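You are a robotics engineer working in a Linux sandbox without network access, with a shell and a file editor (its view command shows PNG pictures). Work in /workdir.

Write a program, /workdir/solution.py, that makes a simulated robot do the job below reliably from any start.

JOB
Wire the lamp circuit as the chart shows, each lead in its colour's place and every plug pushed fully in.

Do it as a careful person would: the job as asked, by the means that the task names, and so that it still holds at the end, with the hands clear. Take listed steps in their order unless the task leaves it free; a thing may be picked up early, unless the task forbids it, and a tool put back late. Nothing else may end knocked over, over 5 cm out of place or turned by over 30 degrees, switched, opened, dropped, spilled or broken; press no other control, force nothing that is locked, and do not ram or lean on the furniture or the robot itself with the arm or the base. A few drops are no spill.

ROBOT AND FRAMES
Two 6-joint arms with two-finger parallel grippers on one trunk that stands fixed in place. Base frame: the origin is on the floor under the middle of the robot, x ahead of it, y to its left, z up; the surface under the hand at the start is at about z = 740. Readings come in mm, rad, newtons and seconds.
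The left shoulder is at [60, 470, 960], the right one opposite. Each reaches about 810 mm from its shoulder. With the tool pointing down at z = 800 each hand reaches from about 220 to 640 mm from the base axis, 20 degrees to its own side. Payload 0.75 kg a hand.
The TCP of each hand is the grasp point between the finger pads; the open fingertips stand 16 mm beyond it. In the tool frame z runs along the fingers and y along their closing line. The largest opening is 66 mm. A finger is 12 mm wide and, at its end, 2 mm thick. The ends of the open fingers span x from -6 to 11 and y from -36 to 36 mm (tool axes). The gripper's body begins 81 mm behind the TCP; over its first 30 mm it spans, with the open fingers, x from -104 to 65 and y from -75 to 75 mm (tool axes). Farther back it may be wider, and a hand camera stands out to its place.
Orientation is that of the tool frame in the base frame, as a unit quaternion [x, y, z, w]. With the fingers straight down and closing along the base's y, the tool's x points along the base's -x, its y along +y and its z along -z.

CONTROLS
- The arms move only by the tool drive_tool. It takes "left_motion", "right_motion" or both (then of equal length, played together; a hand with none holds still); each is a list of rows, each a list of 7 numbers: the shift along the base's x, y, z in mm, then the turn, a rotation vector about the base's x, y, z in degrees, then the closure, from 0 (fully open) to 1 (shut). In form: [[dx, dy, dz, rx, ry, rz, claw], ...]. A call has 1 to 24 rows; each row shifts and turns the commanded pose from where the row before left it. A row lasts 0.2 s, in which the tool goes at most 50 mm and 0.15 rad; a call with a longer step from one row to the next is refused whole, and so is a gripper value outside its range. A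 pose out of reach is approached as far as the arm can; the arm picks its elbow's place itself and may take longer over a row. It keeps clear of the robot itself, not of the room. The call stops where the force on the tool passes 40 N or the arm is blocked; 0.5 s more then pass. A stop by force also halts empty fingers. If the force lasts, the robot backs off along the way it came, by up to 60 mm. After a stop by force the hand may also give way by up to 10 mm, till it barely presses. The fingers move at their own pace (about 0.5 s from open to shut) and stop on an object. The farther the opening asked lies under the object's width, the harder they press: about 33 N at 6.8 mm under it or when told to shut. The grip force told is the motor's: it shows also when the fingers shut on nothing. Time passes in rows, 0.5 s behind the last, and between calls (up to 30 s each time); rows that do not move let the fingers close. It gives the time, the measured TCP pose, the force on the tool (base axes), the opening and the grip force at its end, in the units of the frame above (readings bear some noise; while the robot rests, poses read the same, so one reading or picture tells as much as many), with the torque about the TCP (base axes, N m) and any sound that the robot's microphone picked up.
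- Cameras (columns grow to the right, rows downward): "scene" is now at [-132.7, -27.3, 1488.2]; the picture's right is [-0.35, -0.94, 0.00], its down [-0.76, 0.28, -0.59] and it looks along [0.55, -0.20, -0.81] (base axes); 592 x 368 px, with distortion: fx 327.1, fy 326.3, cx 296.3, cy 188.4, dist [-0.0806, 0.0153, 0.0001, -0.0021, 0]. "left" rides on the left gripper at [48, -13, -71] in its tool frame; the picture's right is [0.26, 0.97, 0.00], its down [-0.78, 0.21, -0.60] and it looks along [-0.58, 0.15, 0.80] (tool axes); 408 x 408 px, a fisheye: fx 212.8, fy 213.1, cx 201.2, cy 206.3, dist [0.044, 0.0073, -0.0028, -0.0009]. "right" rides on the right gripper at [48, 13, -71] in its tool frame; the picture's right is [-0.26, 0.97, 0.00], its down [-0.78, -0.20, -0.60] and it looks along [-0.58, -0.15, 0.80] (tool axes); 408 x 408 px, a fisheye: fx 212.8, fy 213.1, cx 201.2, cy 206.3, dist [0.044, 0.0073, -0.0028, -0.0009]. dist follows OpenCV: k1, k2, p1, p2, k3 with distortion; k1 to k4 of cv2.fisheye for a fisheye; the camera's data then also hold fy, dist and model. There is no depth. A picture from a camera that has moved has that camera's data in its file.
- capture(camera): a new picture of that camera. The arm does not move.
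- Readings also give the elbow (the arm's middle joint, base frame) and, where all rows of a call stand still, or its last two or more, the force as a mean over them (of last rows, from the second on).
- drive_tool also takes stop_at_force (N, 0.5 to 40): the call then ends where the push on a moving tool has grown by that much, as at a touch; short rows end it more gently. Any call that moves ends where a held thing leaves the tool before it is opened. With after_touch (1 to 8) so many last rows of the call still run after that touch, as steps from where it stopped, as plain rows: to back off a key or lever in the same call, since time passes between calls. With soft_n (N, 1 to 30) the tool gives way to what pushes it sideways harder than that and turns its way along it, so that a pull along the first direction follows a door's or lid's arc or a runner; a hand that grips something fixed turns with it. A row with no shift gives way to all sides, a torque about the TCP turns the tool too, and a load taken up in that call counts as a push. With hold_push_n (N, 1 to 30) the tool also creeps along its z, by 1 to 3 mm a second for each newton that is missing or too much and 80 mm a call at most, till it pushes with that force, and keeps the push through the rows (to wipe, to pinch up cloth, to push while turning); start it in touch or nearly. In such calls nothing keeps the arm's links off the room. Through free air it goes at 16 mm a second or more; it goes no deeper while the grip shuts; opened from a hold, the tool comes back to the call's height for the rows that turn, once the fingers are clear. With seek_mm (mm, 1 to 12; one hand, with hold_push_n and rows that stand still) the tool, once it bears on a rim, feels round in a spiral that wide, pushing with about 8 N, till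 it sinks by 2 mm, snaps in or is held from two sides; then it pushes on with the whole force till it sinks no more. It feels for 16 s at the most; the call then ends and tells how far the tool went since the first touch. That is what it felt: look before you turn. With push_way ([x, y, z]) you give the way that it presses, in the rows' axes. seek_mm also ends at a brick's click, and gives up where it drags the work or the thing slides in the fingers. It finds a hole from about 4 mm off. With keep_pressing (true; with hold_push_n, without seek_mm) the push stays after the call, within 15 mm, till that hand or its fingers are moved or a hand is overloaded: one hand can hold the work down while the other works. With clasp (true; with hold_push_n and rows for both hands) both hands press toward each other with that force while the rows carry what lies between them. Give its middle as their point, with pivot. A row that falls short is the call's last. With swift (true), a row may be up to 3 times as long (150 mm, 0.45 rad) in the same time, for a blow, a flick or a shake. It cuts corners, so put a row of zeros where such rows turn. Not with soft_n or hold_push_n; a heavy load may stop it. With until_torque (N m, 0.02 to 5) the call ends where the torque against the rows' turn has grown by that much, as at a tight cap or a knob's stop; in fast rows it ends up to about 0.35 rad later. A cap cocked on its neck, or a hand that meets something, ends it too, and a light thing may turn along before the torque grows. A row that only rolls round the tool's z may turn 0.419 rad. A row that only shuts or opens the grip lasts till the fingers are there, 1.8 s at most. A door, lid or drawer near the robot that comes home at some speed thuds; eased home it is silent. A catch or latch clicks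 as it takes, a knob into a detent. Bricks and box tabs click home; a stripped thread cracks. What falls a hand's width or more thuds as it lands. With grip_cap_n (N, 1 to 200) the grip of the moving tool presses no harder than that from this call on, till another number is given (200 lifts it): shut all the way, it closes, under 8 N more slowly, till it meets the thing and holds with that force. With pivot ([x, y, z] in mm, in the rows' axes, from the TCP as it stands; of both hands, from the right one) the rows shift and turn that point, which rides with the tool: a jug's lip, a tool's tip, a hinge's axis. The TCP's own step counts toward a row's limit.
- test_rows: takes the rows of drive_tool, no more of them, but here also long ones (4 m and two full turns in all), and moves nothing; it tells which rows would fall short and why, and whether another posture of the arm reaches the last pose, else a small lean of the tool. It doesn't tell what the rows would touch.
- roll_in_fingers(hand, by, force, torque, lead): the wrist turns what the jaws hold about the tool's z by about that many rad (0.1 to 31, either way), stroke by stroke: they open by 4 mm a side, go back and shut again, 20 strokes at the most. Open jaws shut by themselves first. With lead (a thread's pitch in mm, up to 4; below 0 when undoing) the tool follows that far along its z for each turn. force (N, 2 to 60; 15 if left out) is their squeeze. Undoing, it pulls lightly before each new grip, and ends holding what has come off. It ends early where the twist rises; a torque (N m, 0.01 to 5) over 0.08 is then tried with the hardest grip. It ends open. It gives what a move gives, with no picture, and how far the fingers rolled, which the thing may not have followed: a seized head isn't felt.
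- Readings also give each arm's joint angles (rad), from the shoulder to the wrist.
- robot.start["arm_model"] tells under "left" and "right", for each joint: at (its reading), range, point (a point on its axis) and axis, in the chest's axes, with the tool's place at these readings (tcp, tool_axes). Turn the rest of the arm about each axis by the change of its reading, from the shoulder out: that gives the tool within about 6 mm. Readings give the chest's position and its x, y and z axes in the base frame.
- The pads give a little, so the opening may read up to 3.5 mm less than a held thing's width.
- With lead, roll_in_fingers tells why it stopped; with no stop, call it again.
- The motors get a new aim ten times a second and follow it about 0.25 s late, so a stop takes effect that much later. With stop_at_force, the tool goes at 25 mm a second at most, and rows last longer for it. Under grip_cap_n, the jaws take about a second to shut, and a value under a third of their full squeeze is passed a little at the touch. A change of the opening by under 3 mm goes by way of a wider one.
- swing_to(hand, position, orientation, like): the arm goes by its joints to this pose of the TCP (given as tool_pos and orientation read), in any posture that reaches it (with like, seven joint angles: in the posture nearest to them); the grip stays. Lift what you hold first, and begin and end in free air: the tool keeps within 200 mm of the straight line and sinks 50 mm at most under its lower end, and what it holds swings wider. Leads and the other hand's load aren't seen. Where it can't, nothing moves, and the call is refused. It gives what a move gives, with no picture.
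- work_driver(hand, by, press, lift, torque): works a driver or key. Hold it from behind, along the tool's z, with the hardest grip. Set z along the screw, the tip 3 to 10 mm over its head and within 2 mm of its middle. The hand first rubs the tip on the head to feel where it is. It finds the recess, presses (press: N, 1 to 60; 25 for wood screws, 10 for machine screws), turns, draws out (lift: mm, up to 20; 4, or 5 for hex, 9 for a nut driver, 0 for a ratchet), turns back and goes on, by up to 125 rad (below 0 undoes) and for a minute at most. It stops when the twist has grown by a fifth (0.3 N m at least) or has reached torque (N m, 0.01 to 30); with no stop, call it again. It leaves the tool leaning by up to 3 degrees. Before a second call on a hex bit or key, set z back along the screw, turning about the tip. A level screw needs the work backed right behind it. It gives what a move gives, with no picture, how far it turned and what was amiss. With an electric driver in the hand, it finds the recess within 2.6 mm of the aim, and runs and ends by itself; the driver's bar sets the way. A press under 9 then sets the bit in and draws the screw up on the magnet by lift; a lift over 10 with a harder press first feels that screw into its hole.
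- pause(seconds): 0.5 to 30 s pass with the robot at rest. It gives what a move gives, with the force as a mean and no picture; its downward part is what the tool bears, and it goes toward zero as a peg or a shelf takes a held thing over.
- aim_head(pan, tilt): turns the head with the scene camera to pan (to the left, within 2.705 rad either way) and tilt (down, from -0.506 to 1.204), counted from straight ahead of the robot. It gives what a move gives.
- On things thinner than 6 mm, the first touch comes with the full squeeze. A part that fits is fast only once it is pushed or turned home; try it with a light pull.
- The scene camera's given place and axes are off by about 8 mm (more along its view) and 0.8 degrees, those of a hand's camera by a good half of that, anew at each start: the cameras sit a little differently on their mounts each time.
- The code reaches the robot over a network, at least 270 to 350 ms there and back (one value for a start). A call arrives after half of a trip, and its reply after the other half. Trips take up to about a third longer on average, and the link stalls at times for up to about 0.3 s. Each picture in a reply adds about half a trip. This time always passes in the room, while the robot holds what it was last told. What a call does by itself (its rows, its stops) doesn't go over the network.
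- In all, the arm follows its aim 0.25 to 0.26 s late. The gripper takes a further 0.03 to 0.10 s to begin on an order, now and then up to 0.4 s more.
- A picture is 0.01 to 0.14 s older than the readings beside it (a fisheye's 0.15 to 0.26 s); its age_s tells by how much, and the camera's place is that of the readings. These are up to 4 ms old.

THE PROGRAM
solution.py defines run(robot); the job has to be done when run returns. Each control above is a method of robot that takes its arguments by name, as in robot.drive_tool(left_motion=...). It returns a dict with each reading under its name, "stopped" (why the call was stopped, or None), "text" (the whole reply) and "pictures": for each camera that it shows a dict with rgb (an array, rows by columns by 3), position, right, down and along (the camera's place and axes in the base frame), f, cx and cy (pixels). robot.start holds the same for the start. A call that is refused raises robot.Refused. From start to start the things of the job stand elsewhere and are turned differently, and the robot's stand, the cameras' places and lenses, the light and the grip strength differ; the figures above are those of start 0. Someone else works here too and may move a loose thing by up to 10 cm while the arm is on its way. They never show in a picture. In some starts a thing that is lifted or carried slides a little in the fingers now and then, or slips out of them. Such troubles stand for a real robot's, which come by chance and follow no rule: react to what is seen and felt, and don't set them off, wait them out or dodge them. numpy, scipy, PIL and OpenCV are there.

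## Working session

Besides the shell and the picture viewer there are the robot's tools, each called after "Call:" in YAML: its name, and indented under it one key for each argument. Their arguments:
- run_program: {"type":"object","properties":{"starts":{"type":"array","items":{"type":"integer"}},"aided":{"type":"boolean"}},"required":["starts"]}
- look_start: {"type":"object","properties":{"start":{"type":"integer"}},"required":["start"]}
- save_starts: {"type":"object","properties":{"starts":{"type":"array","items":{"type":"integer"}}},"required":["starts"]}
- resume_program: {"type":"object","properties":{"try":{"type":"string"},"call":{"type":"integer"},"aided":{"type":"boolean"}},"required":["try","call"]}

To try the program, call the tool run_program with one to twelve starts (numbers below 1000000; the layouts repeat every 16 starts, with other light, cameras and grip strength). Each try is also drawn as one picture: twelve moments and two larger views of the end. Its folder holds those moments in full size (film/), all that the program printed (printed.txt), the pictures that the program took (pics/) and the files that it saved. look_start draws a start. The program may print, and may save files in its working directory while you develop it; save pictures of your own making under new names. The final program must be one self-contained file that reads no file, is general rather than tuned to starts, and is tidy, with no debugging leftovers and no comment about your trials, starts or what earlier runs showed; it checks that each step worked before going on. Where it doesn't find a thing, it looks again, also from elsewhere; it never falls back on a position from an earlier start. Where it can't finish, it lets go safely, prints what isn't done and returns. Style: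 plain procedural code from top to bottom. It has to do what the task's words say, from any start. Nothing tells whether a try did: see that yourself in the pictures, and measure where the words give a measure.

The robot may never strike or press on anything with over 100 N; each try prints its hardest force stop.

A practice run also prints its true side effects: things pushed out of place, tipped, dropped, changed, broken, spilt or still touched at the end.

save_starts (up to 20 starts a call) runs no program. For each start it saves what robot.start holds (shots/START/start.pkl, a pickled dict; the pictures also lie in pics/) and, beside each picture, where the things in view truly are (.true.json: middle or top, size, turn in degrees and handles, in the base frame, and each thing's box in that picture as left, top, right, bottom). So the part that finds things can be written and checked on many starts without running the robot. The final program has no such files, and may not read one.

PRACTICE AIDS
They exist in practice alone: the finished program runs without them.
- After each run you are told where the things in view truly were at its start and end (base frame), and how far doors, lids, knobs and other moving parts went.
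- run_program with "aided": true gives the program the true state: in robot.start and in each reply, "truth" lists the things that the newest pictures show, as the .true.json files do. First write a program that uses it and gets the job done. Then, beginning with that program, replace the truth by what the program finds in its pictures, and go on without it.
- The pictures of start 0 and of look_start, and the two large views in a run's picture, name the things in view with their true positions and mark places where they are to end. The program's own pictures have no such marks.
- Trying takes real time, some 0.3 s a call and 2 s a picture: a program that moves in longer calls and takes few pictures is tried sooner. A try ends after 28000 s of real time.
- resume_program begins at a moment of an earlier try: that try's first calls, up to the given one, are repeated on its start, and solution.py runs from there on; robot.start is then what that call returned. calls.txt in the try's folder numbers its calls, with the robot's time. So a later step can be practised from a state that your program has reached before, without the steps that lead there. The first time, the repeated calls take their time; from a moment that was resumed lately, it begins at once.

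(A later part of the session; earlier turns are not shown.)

```bash
cd /workdir; cat parts/b_see.py parts/c_ring.py | grep -v '# DEV$'; grep -n "note(\|DEV\|open(\|pickle\|truth\|import " sol.py
```

```text
# The cameras, the boxes and the chart

def project(camera, points):
    """Pixels of points given in the camera's axes."""
    x, y, z = np.moveaxis(points, -1, 0)
    k = camera["dist"]
    if camera["model"] == "fisheye":
        r = np.hypot(x, y) + 1e-9
        t = np.arctan2(r, z)
        s = t * np.polyval([k[3], k[2], k[1], k[0], 1], t * t) / r
        u, v = x * s, y * s
    else:
        a, b = x / z, y / z
        r2 = a * a + b * b
        s = np.polyval([k[4], k[1], k[0], 1], r2)
        u = a * s + 2 * k[2] * a * b + k[3] * (r2 + 2 * a * a)
        v = b * s + k[2] * (r2 + 2 * b * b) + 2 * k[3] * a * b
    return np.stack([camera["f"] * u + camera["cx"], camera["fy"] * v + camera["cy"]], -1)


def pixels(camera, eye, points):
    return project(camera, (points - eye[:3, 3]) @ eye[:3, :3])


def sample(image, uv):
    uv = uv.astype(np.float32)
    return cv2.remap(image, uv[..., 0], uv[..., 1], cv2.INTER_LINEAR)


def picture(w, name):
    camera = dict(w.robot.capture(camera=name)["pictures"][name])
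    camera["image"] = camera["rgb"].astype(np.float32)
    camera["log"] = np.log(camera["image"] + 10)
    return camera


def table_grid(xs, ys, z):
    x, y = np.meshgrid(xs, ys, indexing="ij")
    return np.stack([x, y, np.full(x.shape, z)], -1)


def find_boxes(camera):
    """Middles of the boxes, from the colours of their lids in a scene picture; None if one is missing."""
    eye = given_eye(camera)
    wood = np.median(sample(camera["log"], pixels(camera, eye, BARE_WOOD)), (0, 1))
    middles = []
    for box in BOXES:
        grid = table_grid(np.arange(300, 780, 2), np.arange(-600, 600, 2), TABLE + box.height)
        d = sample(camera["log"], pixels(camera, eye, grid)) - wood - np.float32(box.lid)
        light = d.mean(2, keepdims=True)
        like = np.exp(-((d - light) ** 2).sum(2) / 0.1 ** 2 - (light[..., 0] / 0.22) ** 2)
        across = box.width // 2 | 1
        inner, outer = cv2.blur(like, (across, 61)), cv2.blur(like, (across + 16, 77))
        score = 2 * inner - outer * (across + 16) * 77 / (across * 61)
        best = np.unravel_index(score.argmax(), score.shape)
        if score[best] < 0.3:
            return None
        middles.append(grid[best][:2])
    return np.array(middles)


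def read_chart(camera, middles):
    """The colour for each socket, from the eight wires that leave the terminals on the chart; None if unclear."""
    x, y = middles.mean(0)
    ys, zs = np.meshgrid(y - np.arange(-245, 245, 1.5), TABLE + np.arange(120, 420, 2))
    chart = sample(camera["log"], pixels(camera, given_eye(camera), np.stack([0 * ys + x + 85, ys, zs], -1)))
    paper = cv2.morphologyEx(chart, cv2.MORPH_CLOSE, np.ones((1, 15), np.uint8))
    white = paper.min(2) > np.median(paper.min(2)) - 0.25
    ink = cv2.blur(paper - chart, (5, 3))
    upright = cv2.erode(ink.max(2) * white, np.ones((3, 1), np.uint8))
    inks = np.array([INKS[colour] / np.linalg.norm(INKS[colour]) for colour in COLOURS])
    readings = []
    for row, line in zip(ink, upright):
        colours = tuple(COLOURS[(inks @ row[i]).argmax()] for i in find_peaks(line, prominence=0.3, distance=12)[0])
        if sorted(colours) == sorted(COLOURS * 2):
            readings.append(colours)
    best = max(readings, key=readings.count, default=None)
    return dict(zip(SOCKETS, best)) if readings.count(best) >= 3 else None


def finger_point(width, side, depth, front, outer):
    """A point on one of a finger's long edges, so far behind its end, in the tool frame."""
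    x = -(2.1 + 0.354 * depth) if front else 7.5 + 0.197 * depth
    y = 1.59 + 0.435 * depth if outer else 0.09 + 0.092 * depth
    return np.array([x, side * (width / 2 + y), 16 - depth])


def finger_outline(width, mount):
    """Points on the fingers' outline, its direction there, and points inside it."""
    points, ways, insides = [], [], []
    for side in (1, -1):
        edges = [((2, False, True), (22, False, True), 14)]
        if side * mount[1, 3] < width / 2:
            edges += [((2, True, False), (32, True, False), 14), ((0, True, False), (0, False, False), 5)]
        else:
            edges += [((2, False, False), (22, False, False), 14)]
        for a, b, n in edges:
            a, b = finger_point(width, side, *a), finger_point(width, side, *b)
            points += list(np.linspace(a, b, n))
            ways += [(b - a) / np.linalg.norm(b - a)] * n
            insides += [[1.8, side * (width / 2 + 2.5), 6]] * n
    return np.array(points), np.array(ways), np.array(insides)


def outline_pixels(camera, eye, outline):
    """Pixels of an outline and its outward normals there."""
    points, ways, insides = outline
    uv = pixels(camera, eye, points)
    normals = (pixels(camera, eye, points + ways) - uv)[:, ::-1] * [-1, 1]
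    normals /= np.linalg.norm(normals, axis=1)[:, None]
    return uv, normals * np.sign(((uv - pixels(camera, eye, insides)) * normals).sum(1))[:, None]


def trace_edges(image, uv, normals, reach, least):
    """The steepest rise of the image along each normal, and whether it is a clear one."""
    along = np.arange(-reach - 2, reach + 2.01, 0.25)
    profile = sample(image, uv[:, None] + along[None, :, None] * normals[:, None])
    slope = gaussian_filter1d(profile, 3, axis=1, order=1) * 4
    i, j = np.arange(len(uv)), slope[:, 8:-8].argmax(1) + 8
    a, b, c = slope[i, j - 1], slope[i, j], slope[i, j + 1]
    clear = (b >= a) & (b >= c) & (b > least)
    shift = along[j] + 0.125 * (a - c) / np.minimum(a - 2 * b + c, -1e-6)
    return uv + normals * (shift * clear)[:, None], clear


def robust(e):
    return np.sign(e) * np.sqrt(np.log1p(e * e))


def mount_guesses(nominal, views):
    """A few distinct shifts of the hand camera that put the fingers' outline between dark and light."""
    span = np.arange(-14, 14.1, 0.8)
    shifts = np.stack(np.meshgrid(span, span, np.arange(-20, 20.1, 2)), -1).reshape(-1, 3) @ nominal[:3, :3].T
    scores, guesses = np.zeros(len(shifts)), []
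    for camera, width in views:
        outline = finger_outline(width, nominal)
        across = 2 * outline_pixels(camera, nominal, outline)[1]
        uv = pixels(camera, nominal, outline[0] - shifts[:, None])
        light = cv2.GaussianBlur(camera["log"].mean(2), (0, 0), 1)
        scores += np.minimum(sample(light, uv + across) - sample(light, uv - across), 0.8).mean(1)
    for _ in range(4):
        guesses.append(shifts[scores.argmax()])
        scores[np.linalg.norm(shifts - guesses[-1], axis=1) < 5] = -np.inf
    return guesses


def fit_mount(nominal, views, shift):
    """The hand camera's place on the tool, from the fingers in (picture, opening) views, and the share that fits."""
    def mount(v):
        return pose(nominal[:3, 3] + v[:3], turn(v[3:]) @ nominal[:3, :3])

    def misfit(v):
        return np.concatenate([((pixels(c, mount(v), p) - e) * n).sum(1) for c, p, e, n in found])

    v = np.r_[shift, 0, 0, 0]
    for reach in (4, 3, 2):
        found, count = [], 0
        for camera, width in views:
            outline = finger_outline(width, mount(v))
            uv, normals = outline_pixels(camera, mount(v), outline)
            edge, clear = trace_edges(camera["image"].mean(2), uv, normals, reach, 6)
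            found.append((camera, outline[0][clear], edge[clear], normals[clear]))
            count += len(uv)
        v = least_squares(lambda v: np.r_[robust(misfit(v) / 0.5), v[:3] / 6, v[3:] / 0.006], v, x_scale="jac").x
    return mount(v), (np.abs(misfit(v)) < 0.5).sum() / count


def cover(mask, camera, eye, corners):
    """Blank what a convex body with these corners hides."""
    corners = np.asarray(corners, float)
    lines = corners[:, None, None] + np.linspace(0, 1, 7)[:, None] * (corners[None] - corners[:, None])[:, :, None]
    for line in pixels(camera, eye, lines):
        hull = cv2.convexHull(np.round(line.reshape(-1, 2) * 8).astype(np.int32))
        cv2.fillConvexPoly(mask, hull, 0, shift=3)


def free_view(camera, mount, width):
    """1 where the hand camera sees past the gripper."""
    rows, columns = camera["image"].shape[:2]
    mask = np.zeros((rows, columns), np.uint8)
    cv2.circle(mask, (int(camera["cx"]), int(camera["cy"])), 232, 1, -1)
    for side in (1, -1):
        for depths, bulge in (((0, 45), 0), ((45, 70), 45), ((70, 95), 60)):
            corners = [finger_point(width, side, d, front, outer) + np.array([0, side, 0]) * bulge * outer * (d > 45)
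                       for d in depths for front in (True, False) for outer in (True, False)]
            cover(mask, camera, mount, corners)
    mask[rows - 25:] = 0
    return cv2.erode(mask, np.ones((5, 5), np.uint8), borderValue=0).astype(np.float32)


# Sockets, and the estimate of the arms' errors and the boxes' places

def socket_pose(state, socket):
    """Frame of socket (box, 0 for left or 1 for right): at its mouth, x into the box."""
    box, right = socket
    x, y, yaw = state[48 + 3 * box:51 + 3 * box]
    R = turn([0, 0, yaw])
    return pose(R @ [-BOX_DEPTH / 2, (0.5 - right) * BOXES[box].pitch, SOCKET_HEIGHT] + [x, y, TABLE], R)


def start_estimate(w, middles):
    """One Kalman state for both arms' errors and the boxes' places."""
    w.state = np.r_[np.zeros(48), np.c_[middles, np.zeros(4)].ravel()]
    w.spread = np.diag(np.r_[ARM_SPREAD, ARM_SPREAD, [5, 5, 0.06] * 4] ** 2)
    w.spread[48:, 48:] += np.kron(np.ones((4, 4)), np.diag([20.0, 14.0, 0.0]) ** 2)
    for first, arm in zip((0, 24), w.arms):
        arm.part = slice(first, first + 24)
        arm.errors = w.state[arm.part]
        arm.errors[:6] = JOINT_DROOP
        arm.seen_at = arm.q


def loosen_box(w, box, shift, yaw):
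    part = slice(48 + 3 * box, 51 + 3 * box)
    w.spread[part, part] += np.diag([shift, shift, yaw]) ** 2


def ring_template(face, colour, scale, blur):
    n = 2 * int(10.5 * scale) + 1
    span = (np.arange(4 * n) - (4 * n - 1) / 2) / 4 / scale
    zone = np.searchsorted(RING_RADII, np.hypot(*np.meshgrid(span, span)))
    fine = np.float32([(30, 22, 15), (85, 75, 60), colour, (125, 115, 95), face])[zone]
    return cv2.GaussianBlur(cv2.resize(fine, (n, n), interpolation=cv2.INTER_AREA), (0, 0), blur * scale)


def masked_match(image, weight, template):
    """Normalised correlation over the weighted pixels, and the share of the template that they cover."""
    def slide(a, b):
        return cv2.matchTemplate(np.ascontiguousarray(a, np.float32), np.ascontiguousarray(b, np.float32), cv2.TM_CCORR)

    span = np.linspace(-1, 1, len(template))
    disc = np.float32(np.hypot(*np.meshgrid(span, span)) <= 1.05)
    count = slide(weight, disc) + 1e-3
    both, first, second = 0, 0, 0
    for a, b in zip(np.moveaxis(image - image.mean((0, 1)), 2, 0), np.moveaxis(template - template.mean((0, 1)), 2, 0)):
        sum_a, sum_b = slide(weight * a, disc), slide(weight, disc * b)
        both += slide(weight * a, disc * b) - sum_a * sum_b / count
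        first += slide(weight * a * a, disc) - sum_a ** 2 / count
        second += slide(weight, disc * b * b) - sum_b ** 2 / count
    return both / np.sqrt(np.maximum(first * second, 1e4)), count / disc.sum()


def find_ring(camera, eye, mask, frame, socket, reach):
    """Pixel of a socket's ring within reach (mm) of the frame, with the match's quality; None if not there."""
    box = BOXES[socket[0]]
    scale, ample, least = (1.5, 0.8, 0.45) if reach > 12 else (3, 0.6, 0.35) if reach > 6 else (3, 0.25, 0.25)
    span = np.arange(-int((12 + reach) * scale), int((12 + reach) * scale) + 1) / scale
    y, z = np.meshgrid(span, span)
    uv = pixels(camera, eye, carry(frame, np.stack([0 * y, y, z], -1)))
    patch, weight = sample(camera["image"], uv), sample(mask, uv)
    blur = 0.9 * np.linalg.norm(frame[:3, 3] - eye[:3, 3]) / camera["f"]
    best = None
    for size in (0.8, 0.9, 1, 1.1, 1.22) if reach > 12 else (1,):
        template = ring_template(box.face, box.rings[socket[1]], scale * size, blur)
        score, share = masked_match(patch, weight, template)
        merit = np.where(share > least, score - 0.4 * np.maximum(ample - share, 0), -1)[1:-1, 1:-1]
        i, j = np.unravel_index(merit.argmax(), merit.shape)
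        around = score[i:i + 3, j:j + 3]
        if merit[i, j] < 0.75 or around[1, 1] < around.max() or best and around[1, 1] < best[1]:
            continue
        slope = np.array([around[1, 2] - around[1, 0], around[2, 1] - around[0, 1]]) / 2
        twist = (around[2, 2] + around[0, 0] - around[0, 2] - around[2, 0]) / 4
        bend = np.array([[around[1] @ [1, -2, 1], twist], [twist, around[:, 1] @ [1, -2, 1]]])
        spot = span[np.array([j, i]) + 1 + len(template) // 2] - np.clip(np.linalg.solve(bend, slope), -1, 1) / scale
        best = pixels(camera, eye, carry(frame, np.r_[0, spot])), around[1, 1], share[i + 1, j + 1]
    return best


def sight_model(w, arm, camera, socket):
    """Where the estimate puts a socket in the picture, and how that changes with the state."""
    def predict(state):
        return pixels(camera, true_pose(arm, arm.q, state[arm.part]) @ arm.mount, socket_pose(state, socket)[:3, 3])

    uv, slopes = predict(w.state), np.zeros((2, len(w.state)))
    for i in np.r_[arm.part, 48 + 3 * socket[0]:51 + 3 * socket[0]]:
        slopes[:, i] = (predict(w.state + 1e-4 * (np.arange(len(w.state)) == i)) - uv) / 1e-4
    return uv, slopes


def sight_sockets(w, arm, camera, mask, sockets):
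    """Correct the estimate by the rings in a hand's picture; gives the sockets that were seen."""
    joints = np.arange(arm.part.start, arm.part.start + 6)
    w.spread[joints, joints] += (0.0004 + 0.004 * np.minimum(np.abs(arm.q - arm.seen_at), 0.3)) ** 2
    arm.seen_at = arm.q
    seen = []
    for socket in sorted(sockets, key=lambda s: BOXES[s[0]].rings[s[1]] != RED):
        eye, frame = tool(arm) @ arm.mount, socket_pose(w.state, socket)
        ray = frame[:3, 3] - eye[:3, 3]
        distance = np.linalg.norm(ray)
        if distance > 300 or ray @ frame[:3, 0] < 0.48 * distance or ray @ eye[:3, 2] < 0.5 * distance:
            continue
        uv, slopes = sight_model(w, arm, camera, socket)
        doubt = slopes @ w.spread @ slopes.T
        reach = 2 + 3.5 * np.sqrt(np.linalg.eigvalsh(doubt)[1]) * distance / camera["f"]
        red = BOXES[socket[0]].rings[socket[1]] == RED
        ring = find_ring(camera, eye, mask, frame, socket, min(reach, 75 if red else 24)) if red or reach < 42 else None
        if ring is None:
            continue
        noise = np.eye(2) * ((0.2 + 1.5 * max(0, 0.92 - ring[1])) / ring[2] + 0.01 * reach) ** 2
        if (ring[0] - uv) @ np.linalg.solve(doubt + noise + np.eye(2) * 0.25, ring[0] - uv) > 20:
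            continue
        before = w.state.copy()
        for _ in range(3 if reach > 8 else 1):
            uv, slopes = sight_model(w, arm, camera, socket)
            gain = w.spread @ slopes.T @ np.linalg.inv(slopes @ w.spread @ slopes.T + noise)
            w.state[:] = before + gain @ (ring[0] - uv + slopes @ (w.state - before))
        w.spread -= gain @ slopes @ w.spread
        seen.append(socket)
    return seen


def sight_seated(w, socket, plug):
    """Correct the estimate of a box by a plug that sticks in it."""
    frame, first = socket_pose(w.state, socket), 48 + 3 * socket[0]
    lever = frame[:2, 3] - w.state[first:first + 2]
    slopes = np.zeros((3, len(w.state)))
    slopes[:, first:first + 3] = [[1, 0, -lever[1]], [0, 1, lever[0]], [0, 0, 1]]
    gain = w.spread @ slopes.T @ np.linalg.inv(slopes @ w.spread @ slopes.T + np.diag([4, 1.5, 0.025]) ** 2)
    w.state += gain @ np.r_[(carry(plug, [-PIN, 0, 0]) - frame[:3, 3])[:2], heading_of(plug) - heading_of(frame)]
    w.spread -= gain @ slopes @ w.spread
7:from types import SimpleNamespace
9:import cv2
10:import numpy as np
11:from numpy.lib.stride_tricks import sliding_window_view
12:from scipy.ndimage import gaussian_filter1d
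13:from scipy.optimize import least_squares
14:from scipy.signal import find_peaks
15:from scipy.spatial.transform import Rotation
```

```bash
cd /workdir; cp -r parts parts_032; cp sol.py sol_032.py; cp sol.py solution.py; md5sum solution.py; ls runs | sed 's/.*start//' | sort -n | uniq | tr '\n' ' '
```

```text
a00b25913098e729fe7c2f2d3ee102d1  solution.py
0 1 2 3 4 5 6 7 8 9 10 11 12 13 14 15 96 97 99 100 102 103 104 105 107 109 110 111 112 113 116 117 118 120 121 122 123 124 126 127 128 129 130 131 132 134 135 137 139 141 142 143 144 145 148 149 150 151 152 153 154 155 158 159 160 161 162 163 164 165 166 167 168 169 170 171 172 173 174 175 176 177 178 179 180 181 182 183 184 185 186 187 188 189 190 191 192 193 194 195 196 197 198 199 200 201 202 203 204 205 206 207 208 209 210 211 212 213 214 215 216 217 218 219 220 221 222 223 228 230 231 233 247 
```

Call:
run_program:
  starts: [224,225,226,227,229,232,234,235,236,237,238,239]

```text
start 224: the program ran to its end; ended at 481 s after 319 calls; force stops 0; side effects: none; picture: runs/032_start224/film.png
truly, at the start (base frame, mm): red test lead middle [275.0, 137.0, 743.0]; red banana plug middle [364.0, 204.0, 746.0], turned -99.0 degrees; red banana plug middle [338.0, 46.0, 746.0], turned -99.0 degrees; yellow test lead middle [247.0, 108.0, 742.0]; yellow banana plug middle [356.0, 237.0, 746.0], turned -89.0 degrees; yellow banana plug middle [360.0, -17.0, 746.0], turned -89.0 degrees; blue test lead middle [277.0, -165.0, 743.0]; blue banana plug middle [374.0, -111.0, 746.0], turned -107.0 degrees; blue banana plug middle [326.0, -264.0, 746.0], turned -107.0 degrees; black test lead middle [266.0, -192.0, 742.0]; black banana plug middle [381.0, -68.0, 746.0], turned -92.0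 degrees; black banana plug middle [373.0, -322.0, 746.0], turned -92.0 degrees; battery supply middle [493.0, 55.0, 795.0], turned -92.0 degrees; switch box middle [500.0, 197.0, 780.0], turned -90.0 degrees; ammeter middle [500.0, -100.0, 802.0], turned -90.0 degrees; lamp box middle [500.0, -242.0, 800.0], turned -90.0 degrees
truly, at the end (base frame, mm): red test lead middle [341.0, 130.0, 770.0]; red banana plug middle [428.0, 175.0, 782.0], turned -90.0 degrees; red banana plug middle [421.0, 82.0, 782.0], turned -92.0 degrees; yellow test lead middle [327.0, 72.0, 755.0]; yellow banana plug middle [428.0, 218.0, 782.0], turned -90.0 degrees; yellow banana plug middle [428.0, -76.0, 782.0], turned -90.0 degrees; blue test lead middle [344.0, -171.0, 771.0]; blue banana plug middle [428.0, -124.0, 782.0], turned -90.0 degrees; blue banana plug middle [428.0, -220.0, 782.0], turned -90.0 degrees; black test lead middle [326.0, -113.0, 756.0]; black banana plug middle [419.0, 34.0, 782.0], turned -92.0 degrees; black banana plug middle [428.0, -264.0, 782.0], turned -90.0 degrees; red t-shirt middle [506.0, -569.0, 774.0]; lamp box middle [501.0, -242.0, 800.0], turned -90.0 degrees; switch box middle [500.0, 197.0, 780.0], turned -90.0 degrees; ammeter middle [500.0, -100.0, 802.0], turned -90.0 degrees

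start 225: the program ran to its end; ended at 594 s after 378 calls; force stops 0; side effects: none; picture: runs/032_start225/film.png
truly, at the start (base frame, mm): red test lead middle [305.0, 253.0, 743.0]; red banana plug middle [402.0, 307.0, 746.0], turned -107.0 degrees; red banana plug middle [355.0, 154.0, 746.0], turned -107.0 degrees; yellow test lead middle [270.0, 241.0, 742.0]; yellow banana plug middle [392.0, 357.0, 746.0], turned -95.0 degrees; yellow banana plug middle [368.0, 104.0, 746.0], turned -95.0 degrees; blue test lead middle [305.0, -104.0, 743.0]; blue banana plug middle [368.0, -12.0, 746.0], turned -80.0 degrees; blue banana plug middle [394.0, -170.0, 746.0], turned -80.0 degrees; black test lead middle [277.0, -22.0, 742.0]; black banana plug middle [435.0, 36.0, 746.0], turned -119.0 degrees; black banana plug middle [313.0, -187.0, 746.0], turned -119.0 degrees; ammeter middle [545.0, 4.0, 802.0], turned -91.0 degrees; lamp box middle [548.0, -141.0, 800.0], turned -93.0 degrees; battery supply middle [550.0, 155.0, 795.0], turned -90.0 degrees; switch box middle [544.0, 303.0, 780.0], turned -85.0 degrees
truly, at the end (base frame, mm): red test lead middle [395.0, 231.0, 771.0]; red banana plug middle [478.0, 284.0, 782.0], turned -90.0 degrees; red banana plug middle [478.0, 179.0, 782.0], turned -90.0 degrees; yellow test lead middle [378.0, 177.0, 756.0]; yellow banana plug middle [476.0, 328.0, 782.0], turned -89.0 degrees; yellow banana plug middle [478.0, 28.0, 782.0], turned -90.0 degrees; blue test lead middle [395.0, -68.0, 771.0]; blue banana plug middle [478.0, -20.0, 782.0], turned -90.0 degrees; blue banana plug middle [478.0, -120.0, 782.0], turned -90.0 degrees; black test lead middle [379.0, -17.0, 755.0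]; black banana plug middle [477.0, 131.0, 782.0], turned -90.0 degrees; black banana plug middle [478.0, -164.0, 782.0], turned -90.0 degrees; red t-shirt middle [556.0, -469.0, 774.0]; switch box middle [550.0, 306.0, 780.0], turned -89.0 degrees; battery supply middle [550.0, 155.0, 795.0], turned -90.0 degrees

start 226: the program ran to its end; ended at 690 s after 410 calls; force stops 0; side effects: none; picture: runs/032_start226/film.png
truly, at the start (base frame, mm): red test lead middle [399.0, 180.0, 743.0]; red banana plug middle [482.0, 253.0, 746.0], turned -94.0 degrees; red banana plug middle [469.0, 94.0, 746.0], turned -94.0 degrees; yellow test lead middle [360.0, 173.0, 742.0]; yellow banana plug middle [457.0, 311.0, 746.0], turned -84.0 degrees; yellow banana plug middle [484.0, 58.0, 746.0], turned -84.0 degrees; blue test lead middle [379.0, -108.0, 743.0]; blue banana plug middle [476.0, -54.0, 746.0], turned -107.0 degrees; blue banana plug middle [429.0, -207.0, 746.0], turned -107.0 degrees; black test lead middle [334.0, -122.0, 742.0]; black banana plug middle [443.0, 6.0, 746.0], turned -89.0 degrees; black banana plug middle [447.0, -248.0, 746.0], turned -89.0 degrees; battery supply middle [600.0, 105.0, 795.0], turned -90.0 degrees; switch box middle [591.0, 254.0, 780.0], turned -87.0 degrees; ammeter middle [600.0, -50.0, 802.0], turned -90.0 degrees; lamp box middle [592.0, -190.0, 800.0], turned -91.0 degrees
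truly, at the end (base frame, mm): red test lead middle [440.0, 176.0, 770.0]; red banana plug middle [520.0, 229.0, 782.0], turned -88.0 degrees; red banana plug middle [527.0, 129.0, 782.0], turned -90.0 degrees; yellow test lead middle [425.0, 120.0, 756.0]; yellow banana plug middle [518.0, 273.0, 782.0], turned -87.0 degrees; yellow banana plug middle [528.0, -27.0, 782.0], turned -89.0 degrees; blue test lead middle [442.0, -118.0, 771.0]; blue banana plug middle [528.0, -74.0, 782.0], turned -90.0 degrees; blue banana plug middle [525.0, -166.0, 782.0], turned -91.0 degrees; black test lead middle [424.0, -64.0, 756.0]; black banana plug middle [527.0, 81.0, 782.0], turned -89.0 degrees; black banana plug middle [524.0, -210.0, 782.0], turned -91.0 degrees; red t-shirt middle [606.0, -519.0, 774.0]; switch box middle [592.0, 254.0, 780.0], turned -87.0 degrees

start 227: the program ran to its end; ended at 524 s after 323 calls; force stops 0; side effects: none; picture: runs/032_start227/film.png
truly, at the start (base frame, mm): red test lead middle [278.0, 92.0, 743.0]; red banana plug middle [367.0, 158.0, 746.0], turned -100.0 degrees; red banana plug middle [340.0, 0.0, 746.0], turned -100.0 degrees; yellow test lead middle [253.0, 68.0, 742.0]; yellow banana plug middle [348.0, 207.0, 746.0], turned -83.0 degrees; yellow banana plug middle [378.0, -45.0, 746.0], turned -83.0 degrees; blue test lead middle [288.0, -233.0, 743.0]; blue banana plug middle [367.0, -155.0, 746.0], turned -91.0 degrees; blue banana plug middle [363.0, -315.0, 746.0], turned -91.0 degrees; black test lead middle [261.0, -259.0, 742.0]; black banana plug middle [362.0, -123.0, 746.0], turned -86.0 degrees; black banana plug middle [381.0, -377.0, 746.0], turned -86.0 degrees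; battery supply middle [500.0, 5.0, 795.0], turned -90.0 degrees; switch box middle [496.0, 155.0, 780.0], turned -92.0 degrees; ammeter middle [493.0, -151.0, 802.0], turned -94.0 degrees; lamp box middle [500.0, -292.0, 800.0], turned -90.0 degrees
truly, at the end (base frame, mm): red test lead middle [343.0, 84.0, 772.0]; red banana plug middle [424.0, 138.0, 782.0], turned -93.0 degrees; red banana plug middle [427.0, 29.0, 782.0], turned -90.0 degrees; yellow test lead middle [327.0, 36.0, 755.0]; yellow banana plug middle [426.0, 181.0, 782.0], turned -93.0 degrees; yellow banana plug middle [424.0, -122.0, 782.0], turned -95.0 degrees; blue test lead middle [341.0, -218.0, 771.0]; blue banana plug middle [420.0, -170.0, 782.0], turned -95.0 degrees; blue banana plug middle [427.0, -270.0, 782.0], turned -90.0 degrees; black test lead middle [328.0, -166.0, 756.0]; black banana plug middle [427.0, -19.0, 782.0], turned -90.0 degrees; black banana plug middle [428.0, -313.0, 782.0], turned -90.0 degrees; lamp box middle [500.0, -292.0, 800.0], turned -90.0 degrees; red t-shirt middle [506.0, -619.0, 774.0]; ammeter middle [495.0, -152.0, 802.0], turned -94.0 degrees; switch box middle [498.0, 155.0, 780.0], turned -93.0 degrees

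start 229: the program ran to its end; ended at 494 s after 323 calls; force stops 0; side effects: none; picture: runs/032_start229/film.png
truly, at the start (base frame, mm): red test lead middle [318.0, 212.0, 743.0]; red banana plug middle [396.0, 291.0, 746.0], turned -90.0 degrees; red banana plug middle [395.0, 131.0, 746.0], turned -90.0 degrees; yellow test lead middle [314.0, 215.0, 742.0]; yellow banana plug middle [417.0, 349.0, 746.0], turned -86.0 degrees; yellow banana plug middle [433.0, 95.0, 746.0], turned -86.0 degrees; blue test lead middle [333.0, -104.0, 743.0]; blue banana plug middle [393.0, -11.0, 746.0], turned -79.0 degrees; blue banana plug middle [424.0, -168.0, 746.0], turned -79.0 degrees; black test lead middle [274.0, -81.0, 742.0]; black banana plug middle [402.0, 28.0, 746.0], turned -98.0 degrees; black banana plug middle [365.0, -223.0, 746.0], turned -98.0 degrees; ammeter middle [550.0, 0.0, 802.0], turned -90.0 degrees; lamp box middle [537.0, -135.0, 800.0], turned -89.0 degrees; battery supply middle [550.0, 155.0, 795.0], turned -90.0 degrees; switch box middle [539.0, 297.0, 780.0], turned -89.0 degrees
truly, at the end (base frame, mm): red test lead middle [394.0, 229.0, 771.0]; red banana plug middle [478.0, 280.0, 782.0], turned -90.0 degrees; red banana plug middle [477.0, 179.0, 782.0], turned -90.0 degrees; yellow test lead middle [379.0, 176.0, 755.0]; yellow banana plug middle [478.0, 324.0, 782.0], turned -90.0 degrees; yellow banana plug middle [478.0, 24.0, 782.0], turned -90.0 degrees; blue test lead middle [388.0, -68.0, 770.0]; blue banana plug middle [478.0, -24.0, 782.0], turned -90.0 degrees; blue banana plug middle [465.0, -116.0, 782.0], turned -88.0 degrees; black test lead middle [373.0, -15.0, 756.0];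 black banana plug middle [477.0, 131.0, 782.0], turned -90.0 degrees; black banana plug middle [467.0, -160.0, 782.0], turned -88.0 degrees; red t-shirt middle [556.0, -469.0, 774.0]; switch box middle [551.0, 302.0, 780.0], turned -90.0 degrees

start 232: the program ran to its end; ended at 551 s after 356 calls; force stops 0; side effects: none; picture: runs/032_start232/film.png
truly, at the start (base frame, mm): red test lead middle [351.0, 202.0, 743.0]; red banana plug middle [412.0, 295.0, 746.0], turned -79.0 degrees; red banana plug middle [442.0, 138.0, 746.0], turned -79.0 degrees; yellow test lead middle [327.0, 188.0, 742.0]; yellow banana plug middle [410.0, 335.0, 746.0], turned -78.0 degrees; yellow banana plug middle [462.0, 86.0, 746.0], turned -78.0 degrees; blue test lead middle [368.0, -74.0, 743.0]; blue banana plug middle [455.0, -5.0, 746.0], turned -97.0 degrees; blue banana plug middle [434.0, -163.0, 746.0], turned -97.0 degrees; black test lead middle [314.0, -99.0, 742.0]; black banana plug middle [413.0, 37.0, 746.0], turned -85.0 degrees; black banana plug middle [436.0, -216.0, 746.0], turned -85.0 degrees; ammeter middle [588.0, 0.0, 802.0], turned -91.0 degrees; lamp box middle [600.0, -142.0, 800.0], turned -90.0 degrees; battery supply middle [600.0, 155.0, 795.0], turned -90.0 degrees; switch box middle [596.0, 297.0, 780.0], turned -85.0 degrees
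truly, at the end (base frame, mm): red test lead middle [444.0, 228.0, 770.0]; red banana plug middle [528.0, 277.0, 782.0], turned -90.0 degrees; red banana plug middle [527.0, 179.0, 782.0], turned -90.0 degrees; yellow test lead middle [422.0, 177.0, 755.0]; yellow banana plug middle [528.0, 321.0, 782.0], turned -90.0 degrees; yellow banana plug middle [518.0, 29.0, 782.0], turned -93.0 degrees; blue test lead middle [440.0, -68.0, 771.0]; blue banana plug middle [517.0, -19.0, 782.0], turned -93.0 degrees; blue banana plug middle [528.0, -120.0, 782.0], turned -90.0 degrees; black test lead middle [426.0, -16.0, 760.0]; black banana plug middle [527.0, 131.0, 782.0], turned -90.0 degrees; black banana plug middle [528.0, -164.0, 782.0], turned -90.0 degrees; red t-shirt middle [606.0, -469.0, 774.0]; switch box middle [601.0, 299.0, 780.0], turned -90.0 degrees

start 234: the program ran to its end; ended at 609 s after 367 calls; force stops 0; side effects: none; picture: runs/032_start234/film.png
truly, at the start (base frame, mm): red test lead middle [381.0, 106.0, 743.0]; red banana plug middle [445.0, 196.0, 746.0], turned -81.0 degrees; red banana plug middle [469.0, 38.0, 746.0], turned -81.0 degrees; yellow test lead middle [348.0, 106.0, 742.0]; yellow banana plug middle [456.0, 236.0, 746.0], turned -89.0 degrees; yellow banana plug middle [463.0, -18.0, 746.0], turned -89.0 degrees; blue test lead middle [355.0, -171.0, 743.0]; blue banana plug middle [447.0, -109.0, 746.0], turned -103.0 degrees; blue banana plug middle [412.0, -266.0, 746.0], turned -103.0 degrees; black test lead middle [348.0, -189.0, 742.0]; black banana plug middle [467.0, -69.0, 746.0], turned -94.0 degrees; black banana plug middle [450.0, -322.0, 746.0], turned -94.0 degrees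; battery supply middle [600.0, 55.0, 795.0], turned -90.0 degrees; ammeter middle [585.0, -93.0, 802.0], turned -90.0 degrees; switch box middle [597.0, 201.0, 780.0], turned -92.0 degrees; lamp box middle [600.0, -242.0, 800.0], turned -90.0 degrees
truly, at the end (base frame, mm): red test lead middle [443.0, 131.0, 771.0]; red banana plug middle [525.0, 182.0, 782.0], turned -93.0 degrees; red banana plug middle [527.0, 79.0, 782.0], turned -90.0 degrees; yellow test lead middle [429.0, 78.0, 756.0]; yellow banana plug middle [527.0, 225.0, 782.0], turned -92.0 degrees; yellow banana plug middle [528.0, -72.0, 782.0], turned -89.0 degrees; blue test lead middle [444.0, -169.0, 773.0]; blue banana plug middle [528.0, -120.0, 782.0], turned -90.0 degrees; blue banana plug middle [528.0, -220.0, 782.0], turned -89.0 degrees; black test lead middle [428.0, -114.0, 757.0]; black banana plug middle [528.0, 31.0, 782.0], turned -90.0 degrees; black banana plug middle [528.0, -264.0, 782.0], turned -91.0 degrees; red t-shirt middle [606.0, -569.0, 774.0]; lamp box middle [601.0, -242.0, 800.0], turned -90.0 degrees

start 235: the program ran to its end; ended at 506 s after 326 calls; force stops 0; side effects: none; picture: runs/032_start235/film.png
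truly, at the start (base frame, mm): red test lead middle [288.0, 239.0, 743.0]; red banana plug middle [360.0, 323.0, 746.0], turned -87.0 degrees; red banana plug middle [368.0, 163.0, 746.0], turned -87.0 degrees; yellow test lead middle [238.0, 261.0, 742.0]; yellow banana plug middle [360.0, 378.0, 746.0], turned -95.0 degrees; yellow banana plug middle [339.0, 125.0, 746.0], turned -95.0 degrees; blue test lead middle [237.0, 4.0, 743.0]; blue banana plug middle [314.0, 78.0, 746.0], turned -94.0 degrees; blue banana plug middle [314.0, -80.0, 746.0], turned -94.0 degrees; black test lead middle [255.0, -78.0, 743.0]; black banana plug middle [382.0, 34.0, 746.0], turned -97.0 degrees; black banana plug middle [350.0, -219.0, 746.0], turned -97.0 degrees; ammeter middle [499.0, -4.0, 802.0], turned -89.0 degrees; lamp box middle [496.0, -154.0, 800.0], turned -96.0 degrees; battery supply middle [490.0, 162.0, 795.0], turned -87.0 degrees; switch box middle [489.0, 302.0, 780.0], turned -86.0 degrees
truly, at the end (base frame, mm): red test lead middle [338.0, 232.0, 773.0]; red banana plug middle [428.0, 283.0, 782.0], turned -90.0 degrees; red banana plug middle [416.0, 181.0, 782.0], turned -87.0 degrees; yellow test lead middle [330.0, 174.0, 756.0]; yellow banana plug middle [428.0, 327.0, 782.0], turned -90.0 degrees; yellow banana plug middle [428.0, 21.0, 782.0], turned -90.0 degrees; blue test lead middle [347.0, -78.0, 766.0]; blue banana plug middle [428.0, -27.0, 782.0], turned -90.0 degrees; blue banana plug middle [428.0, -136.0, 782.0], turned -90.0 degrees; black test lead middle [332.0, -35.0, 759.0]; black banana plug middle [419.0, 133.0, 782.0], turned -87.0 degrees; black banana plug middle [428.0, -180.0, 782.0], turned -90.0 degrees; red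 t-shirt middle [506.0, -469.0, 774.0]; switch box middle [500.0, 305.0, 780.0], turned -90.0 degrees; battery supply middle [490.0, 162.0, 795.0], turned -87.0 degrees; lamp box middle [501.0, -158.0, 800.0], turned -90.0 degrees

start 236: the program ran to its end; ended at 548 s after 355 calls; force stops 0; side effects: none; picture: runs/032_start236/film.png
truly, at the start (base frame, mm): red test lead middle [301.0, 259.0, 743.0]; red banana plug middle [374.0, 343.0, 746.0], turned -87.0 degrees; red banana plug middle [382.0, 183.0, 746.0], turned -87.0 degrees; yellow test lead middle [283.0, 249.0, 742.0]; yellow banana plug middle [391.0, 379.0, 746.0], turned -88.0 degrees; yellow banana plug middle [398.0, 125.0, 746.0], turned -88.0 degrees; blue test lead middle [327.0, -14.0, 743.0]; blue banana plug middle [392.0, 57.0, 746.0], turned -99.0 degrees; blue banana plug middle [417.0, -85.0, 746.0], turned -86.0 degrees; black test lead middle [305.0, -41.0, 742.0]; black banana plug middle [412.0, 92.0, 746.0], turned -82.0 degrees; black banana plug middle [425.0, -161.0, 746.0], turned -90.0 degrees; ammeter middle [549.0, 45.0, 802.0], turned -91.0 degrees; lamp box middle [536.0, -93.0, 800.0], turned -88.0 degrees; switch box middle [543.0, 345.0, 780.0], turned -86.0 degrees; battery supply middle [550.0, 205.0, 795.0], turned -90.0 degrees
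truly, at the end (base frame, mm): red test lead middle [394.0, 279.0, 771.0]; red banana plug middle [477.0, 327.0, 782.0], turned -90.0 degrees; red banana plug middle [478.0, 229.0, 782.0], turned -90.0 degrees; yellow test lead middle [379.0, 223.0, 757.0]; yellow banana plug middle [478.0, 371.0, 782.0], turned -89.0 degrees; yellow banana plug middle [478.0, 69.0, 782.0], turned -91.0 degrees; blue test lead middle [392.0, -33.0, 771.0]; blue banana plug middle [478.0, 21.0, 782.0], turned -90.0 degrees; blue banana plug middle [470.0, -83.0, 782.0], turned -83.0 degrees; black test lead middle [383.0, 23.0, 755.0]; black banana plug middle [478.0, 181.0, 782.0], turned -90.0 degrees; black banana plug middle [474.0, -127.0, 782.0], turned -84.0 degrees; switch box middle [551.0, 349.0, 780.0], turned -90.0 degrees; red t-shirt middle [556.0, -419.0, 774.0]; battery supply middle [550.0, 205.0, 795.0], turned -90.0 degrees

start 237: the program ran to its end; ended at 537 s after 332 calls; force stops 0; side effects: none; picture: runs/032_start237/film.png
truly, at the start (base frame, mm): red test lead middle [266.0, 144.0, 743.0]; red banana plug middle [371.0, 181.0, 746.0], turned -117.0 degrees; red banana plug middle [298.0, 38.0, 746.0], turned -117.0 degrees; yellow test lead middle [228.0, 120.0, 742.0]; yellow banana plug middle [337.0, 249.0, 746.0], turned -89.0 degrees; yellow banana plug middle [342.0, -5.0, 746.0], turned -89.0 degrees; blue test lead middle [294.0, -186.0, 743.0]; blue banana plug middle [353.0, -92.0, 746.0], turned -79.0 degrees; blue banana plug middle [385.0, -249.0, 746.0], turned -78.0 degrees; black test lead middle [263.0, -147.0, 742.0]; black banana plug middle [394.0, -41.0, 746.0], turned -100.0 degrees; black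 banana plug middle [350.0, -291.0, 746.0], turned -100.0 degrees; ammeter middle [500.0, -100.0, 802.0], turned -90.0 degrees; lamp box middle [500.0, -242.0, 800.0], turned -90.0 degrees; battery supply middle [500.0, 55.0, 795.0], turned -90.0 degrees; switch box middle [486.0, 192.0, 780.0], turned -92.0 degrees
truly, at the end (base frame, mm): red test lead middle [338.0, 127.0, 771.0]; red banana plug middle [414.0, 176.0, 782.0], turned -94.0 degrees; red banana plug middle [427.0, 79.0, 782.0], turned -90.0 degrees; yellow test lead middle [323.0, 73.0, 756.0]; yellow banana plug middle [417.0, 220.0, 782.0], turned -94.0 degrees; yellow banana plug middle [428.0, -76.0, 782.0], turned -90.0 degrees; blue test lead middle [344.0, -171.0, 770.0]; blue banana plug middle [428.0, -124.0, 782.0], turned -90.0 degrees; blue banana plug middle [427.0, -220.0, 782.0], turned -89.0 degrees; black test lead middle [329.0, -116.0, 756.0]; black banana plug middle [427.0, 31.0, 782.0], turned -90.0 degrees; black banana plug middle [428.0, -264.0, 782.0], turned -90.0 degrees; red t-shirt middle [506.0, -569.0, 774.0]; lamp box middle [501.0, -242.0, 800.0], turned -90.0 degrees; switch box middle [488.0, 193.0, 780.0], turned -94.0 degrees

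start 238: the program ran to its end; ended at 487 s after 307 calls; force stops 0; side effects: none; picture: runs/032_start238/film.png
truly, at the start (base frame, mm): red test lead middle [318.0, 22.0, 745.0]; red banana plug middle [325.0, 125.0, 746.0], turned -54.0 degrees; red banana plug middle [429.0, 22.0, 746.0], turned -45.0 degrees; yellow test lead middle [322.0, 97.0, 742.0]; yellow banana plug middle [435.0, 221.0, 746.0], turned -91.0 degrees; yellow banana plug middle [430.0, -33.0, 746.0], turned -91.0 degrees; blue test lead middle [312.0, -244.0, 743.0]; blue banana plug middle [382.0, -162.0, 746.0], turned -85.0 degrees; blue banana plug middle [396.0, -321.0, 746.0], turned -85.0 degrees; black test lead middle [250.0, -161.0, 742.0]; black banana plug middle [400.0, -84.0, 746.0], turned -112.0 degrees; black banana plug middle [307.0, -320.0, 746.0], turned -112.0 degrees; ammeter middle [546.0, -147.0, 802.0], turned -88.0 degrees; lamp box middle [550.0, -292.0, 800.0], turned -90.0 degrees; battery supply middle [550.0, 5.0, 795.0], turned -90.0 degrees; switch box middle [550.0, 147.0, 780.0], turned -90.0 degrees
truly, at the end (base frame, mm): red test lead middle [394.0, 77.0, 770.0]; red banana plug middle [478.0, 125.0, 782.0], turned -90.0 degrees; red banana plug middle [477.0, 29.0, 782.0], turned -90.0 degrees; yellow test lead middle [376.0, 20.0, 756.0]; yellow banana plug middle [478.0, 169.0, 782.0], turned -90.0 degrees; yellow banana plug middle [473.0, -127.0, 782.0], turned -87.0 degrees; blue test lead middle [393.0, -218.0, 773.0]; blue banana plug middle [476.0, -175.0, 782.0], turned -87.0 degrees; blue banana plug middle [478.0, -270.0, 782.0], turned -89.0 degrees; black test lead middle [378.0, -167.0, 756.0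]; black banana plug middle [477.0, -19.0, 782.0], turned -90.0 degrees; black banana plug middle [478.0, -314.0, 782.0], turned -90.0 degrees; lamp box middle [551.0, -292.0, 800.0], turned -90.0 degrees; red t-shirt middle [556.0, -619.0, 774.0]; ammeter middle [547.0, -147.0, 802.0], turned -87.0 degrees; switch box middle [551.0, 147.0, 780.0], turned -90.0 degrees

start 239: the program ran to its end; ended at 527 s after 323 calls; force stops 0; side effects: none; picture: runs/032_start239/film.png
truly, at the start (base frame, mm): red test lead middle [257.0, 80.0, 743.0]; red banana plug middle [356.0, 129.0, 746.0], turned -110.0 degrees; red banana plug middle [302.0, -22.0, 746.0], turned -110.0 degrees; yellow test lead middle [222.0, 82.0, 742.0]; yellow banana plug middle [357.0, 184.0, 746.0], turned -101.0 degrees; yellow banana plug middle [306.0, -65.0, 746.0], turned -101.0 degrees; blue test lead middle [280.0, -242.0, 743.0]; blue banana plug middle [361.0, -167.0, 746.0], turned -94.0 degrees; blue banana plug middle [351.0, -327.0, 746.0], turned -94.0 degrees; black test lead middle [210.0, -236.0, 742.0]; black banana plug middle [334.0, -121.0, 746.0], turned -96.0 degrees; black banana plug middle [307.0, -374.0, 746.0], turned -96.0 degrees; battery supply middle [500.0, 5.0, 795.0], turned -90.0 degrees; switch box middle [500.0, 147.0, 780.0], turned -90.0 degrees; ammeter middle [493.0, -148.0, 802.0], turned -96.0 degrees; lamp box middle [494.0, -299.0, 800.0], turned -96.0 degrees
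truly, at the end (base frame, mm): red test lead middle [344.0, 77.0, 770.0]; red banana plug middle [427.0, 125.0, 782.0], turned -90.0 degrees; red banana plug middle [427.0, 29.0, 782.0], turned -90.0 degrees; yellow test lead middle [323.0, 30.0, 755.0]; yellow banana plug middle [428.0, 169.0, 782.0], turned -90.0 degrees; yellow banana plug middle [424.0, -118.0, 782.0], turned -95.0 degrees; blue test lead middle [340.0, -212.0, 771.0]; blue banana plug middle [419.0, -166.0, 782.0], turned -96.0 degrees; blue banana plug middle [426.0, -269.0, 782.0], turned -96.0 degrees; black test lead middle [324.0, -162.0, 757.0]; black banana plug middle [427.0, -19.0, 782.0], turned -90.0 degrees; black banana plug middle [421.0, -313.0, 782.0], turned -96.0 degrees; lamp box middle [495.0, -299.0, 800.0], turned -96.0 degrees; red t-shirt middle [506.0, -619.0, 774.0]; ammeter middle [494.0, -149.0, 802.0], turned -95.0 degrees; switch box middle [501.0, 147.0, 780.0], turned -90.0 degrees
```

```bash
cd /workdir; ls runs/032_start224 runs/032_start224/film; ls runs/032_start224/pics | tail -5; for r in runs/032*; do echo $r $(wc -c < $r/printed.txt) $(grep -c snap $r/calls.txt); done; cat runs/032_start224/printed.txt | head; sed -n 55,66p runs/032_start224/calls.txt | cut -c1-260
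```

```text
runs/032_start224:
calls.txt
film
film.png
pics
printed.txt
solution.py

runs/032_start224/film:
00_0s.png
01_21s.png
02_61s.png
03_83s.png
04_118s.png
05_143s.png
06_202s.png
07_239s.png
08_323s.png
09_379s.png
10_461s.png
11_481s.png
344_right.png
346_right.json
346_right.png
359_scene.json
359_scene.png
runs/032_start224 0 0
runs/032_start225 0 0
runs/032_start226 0 0
runs/032_start227 0 0
runs/032_start229 0 0
runs/032_start232 0 0
runs/032_start234 0 0
runs/032_start235 0 0
runs/032_start236 0 0
runs/032_start237 0 0
runs/032_start238 0 0
runs/032_start239 0 0
55 107.2 s drive_tool
56 107.6 s capture
57 109.2 s drive_tool
58 110.2 s drive_tool
59 111.3 s drive_tool
60 112.3 s drive_tool
61 113.6 s drive_tool
62 114.8 s drive_tool
63 116.3 s drive_tool
64 117.3 s drive_tool
65 118.8 s drive_tool
66 121.3 s drive_tool
```

```bash
cd /workdir; cat > tmp/ends.py <<'E'
import sys,glob,cv2,numpy as np,os
ims=[]
for r in sorted(glob.glob('runs/%s_*'%sys.argv[1])):
    f=sorted(glob.glob(r+'/pics/*_scene.png'),key=lambda p:int(os.path.basename(p).split('_')[0]))[-1]
    im=cv2.imread(f)
    hsv=cv2.cvtColor(im,cv2.COLOR_BGR2HSV)
    g=(hsv[...,0]>45)&(hsv[...,0]<85)&(hsv[...,1]>90)&(hsv[...,2]>35)
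    g[:120]=0
    n,lab,st,cen=cv2.connectedComponentsWithStats(g.astype(np.uint8))
    k=1+st[1:,4].argmax();cx,cy=cen[k].astype(int)
    c=im[cy-30:cy+70,max(cx-165,0):max(cx-165,0)+200]
    c=cv2.resize(c,(600,300),interpolation=cv2.INTER_CUBIC);cv2.putText(c,r[9:],(3,14),0,0.5,(255,255,255),1);ims.append(c)
while len(ims)%3:ims.append(0*ims[0])
cv2.imwrite('tmp/a.png',np.vstack([np.hstack(ims[i:i+3]) for i in range(0,len(ims),3)]))
E
python3 tmp/ends.py 032
```

```text
(no output)
```

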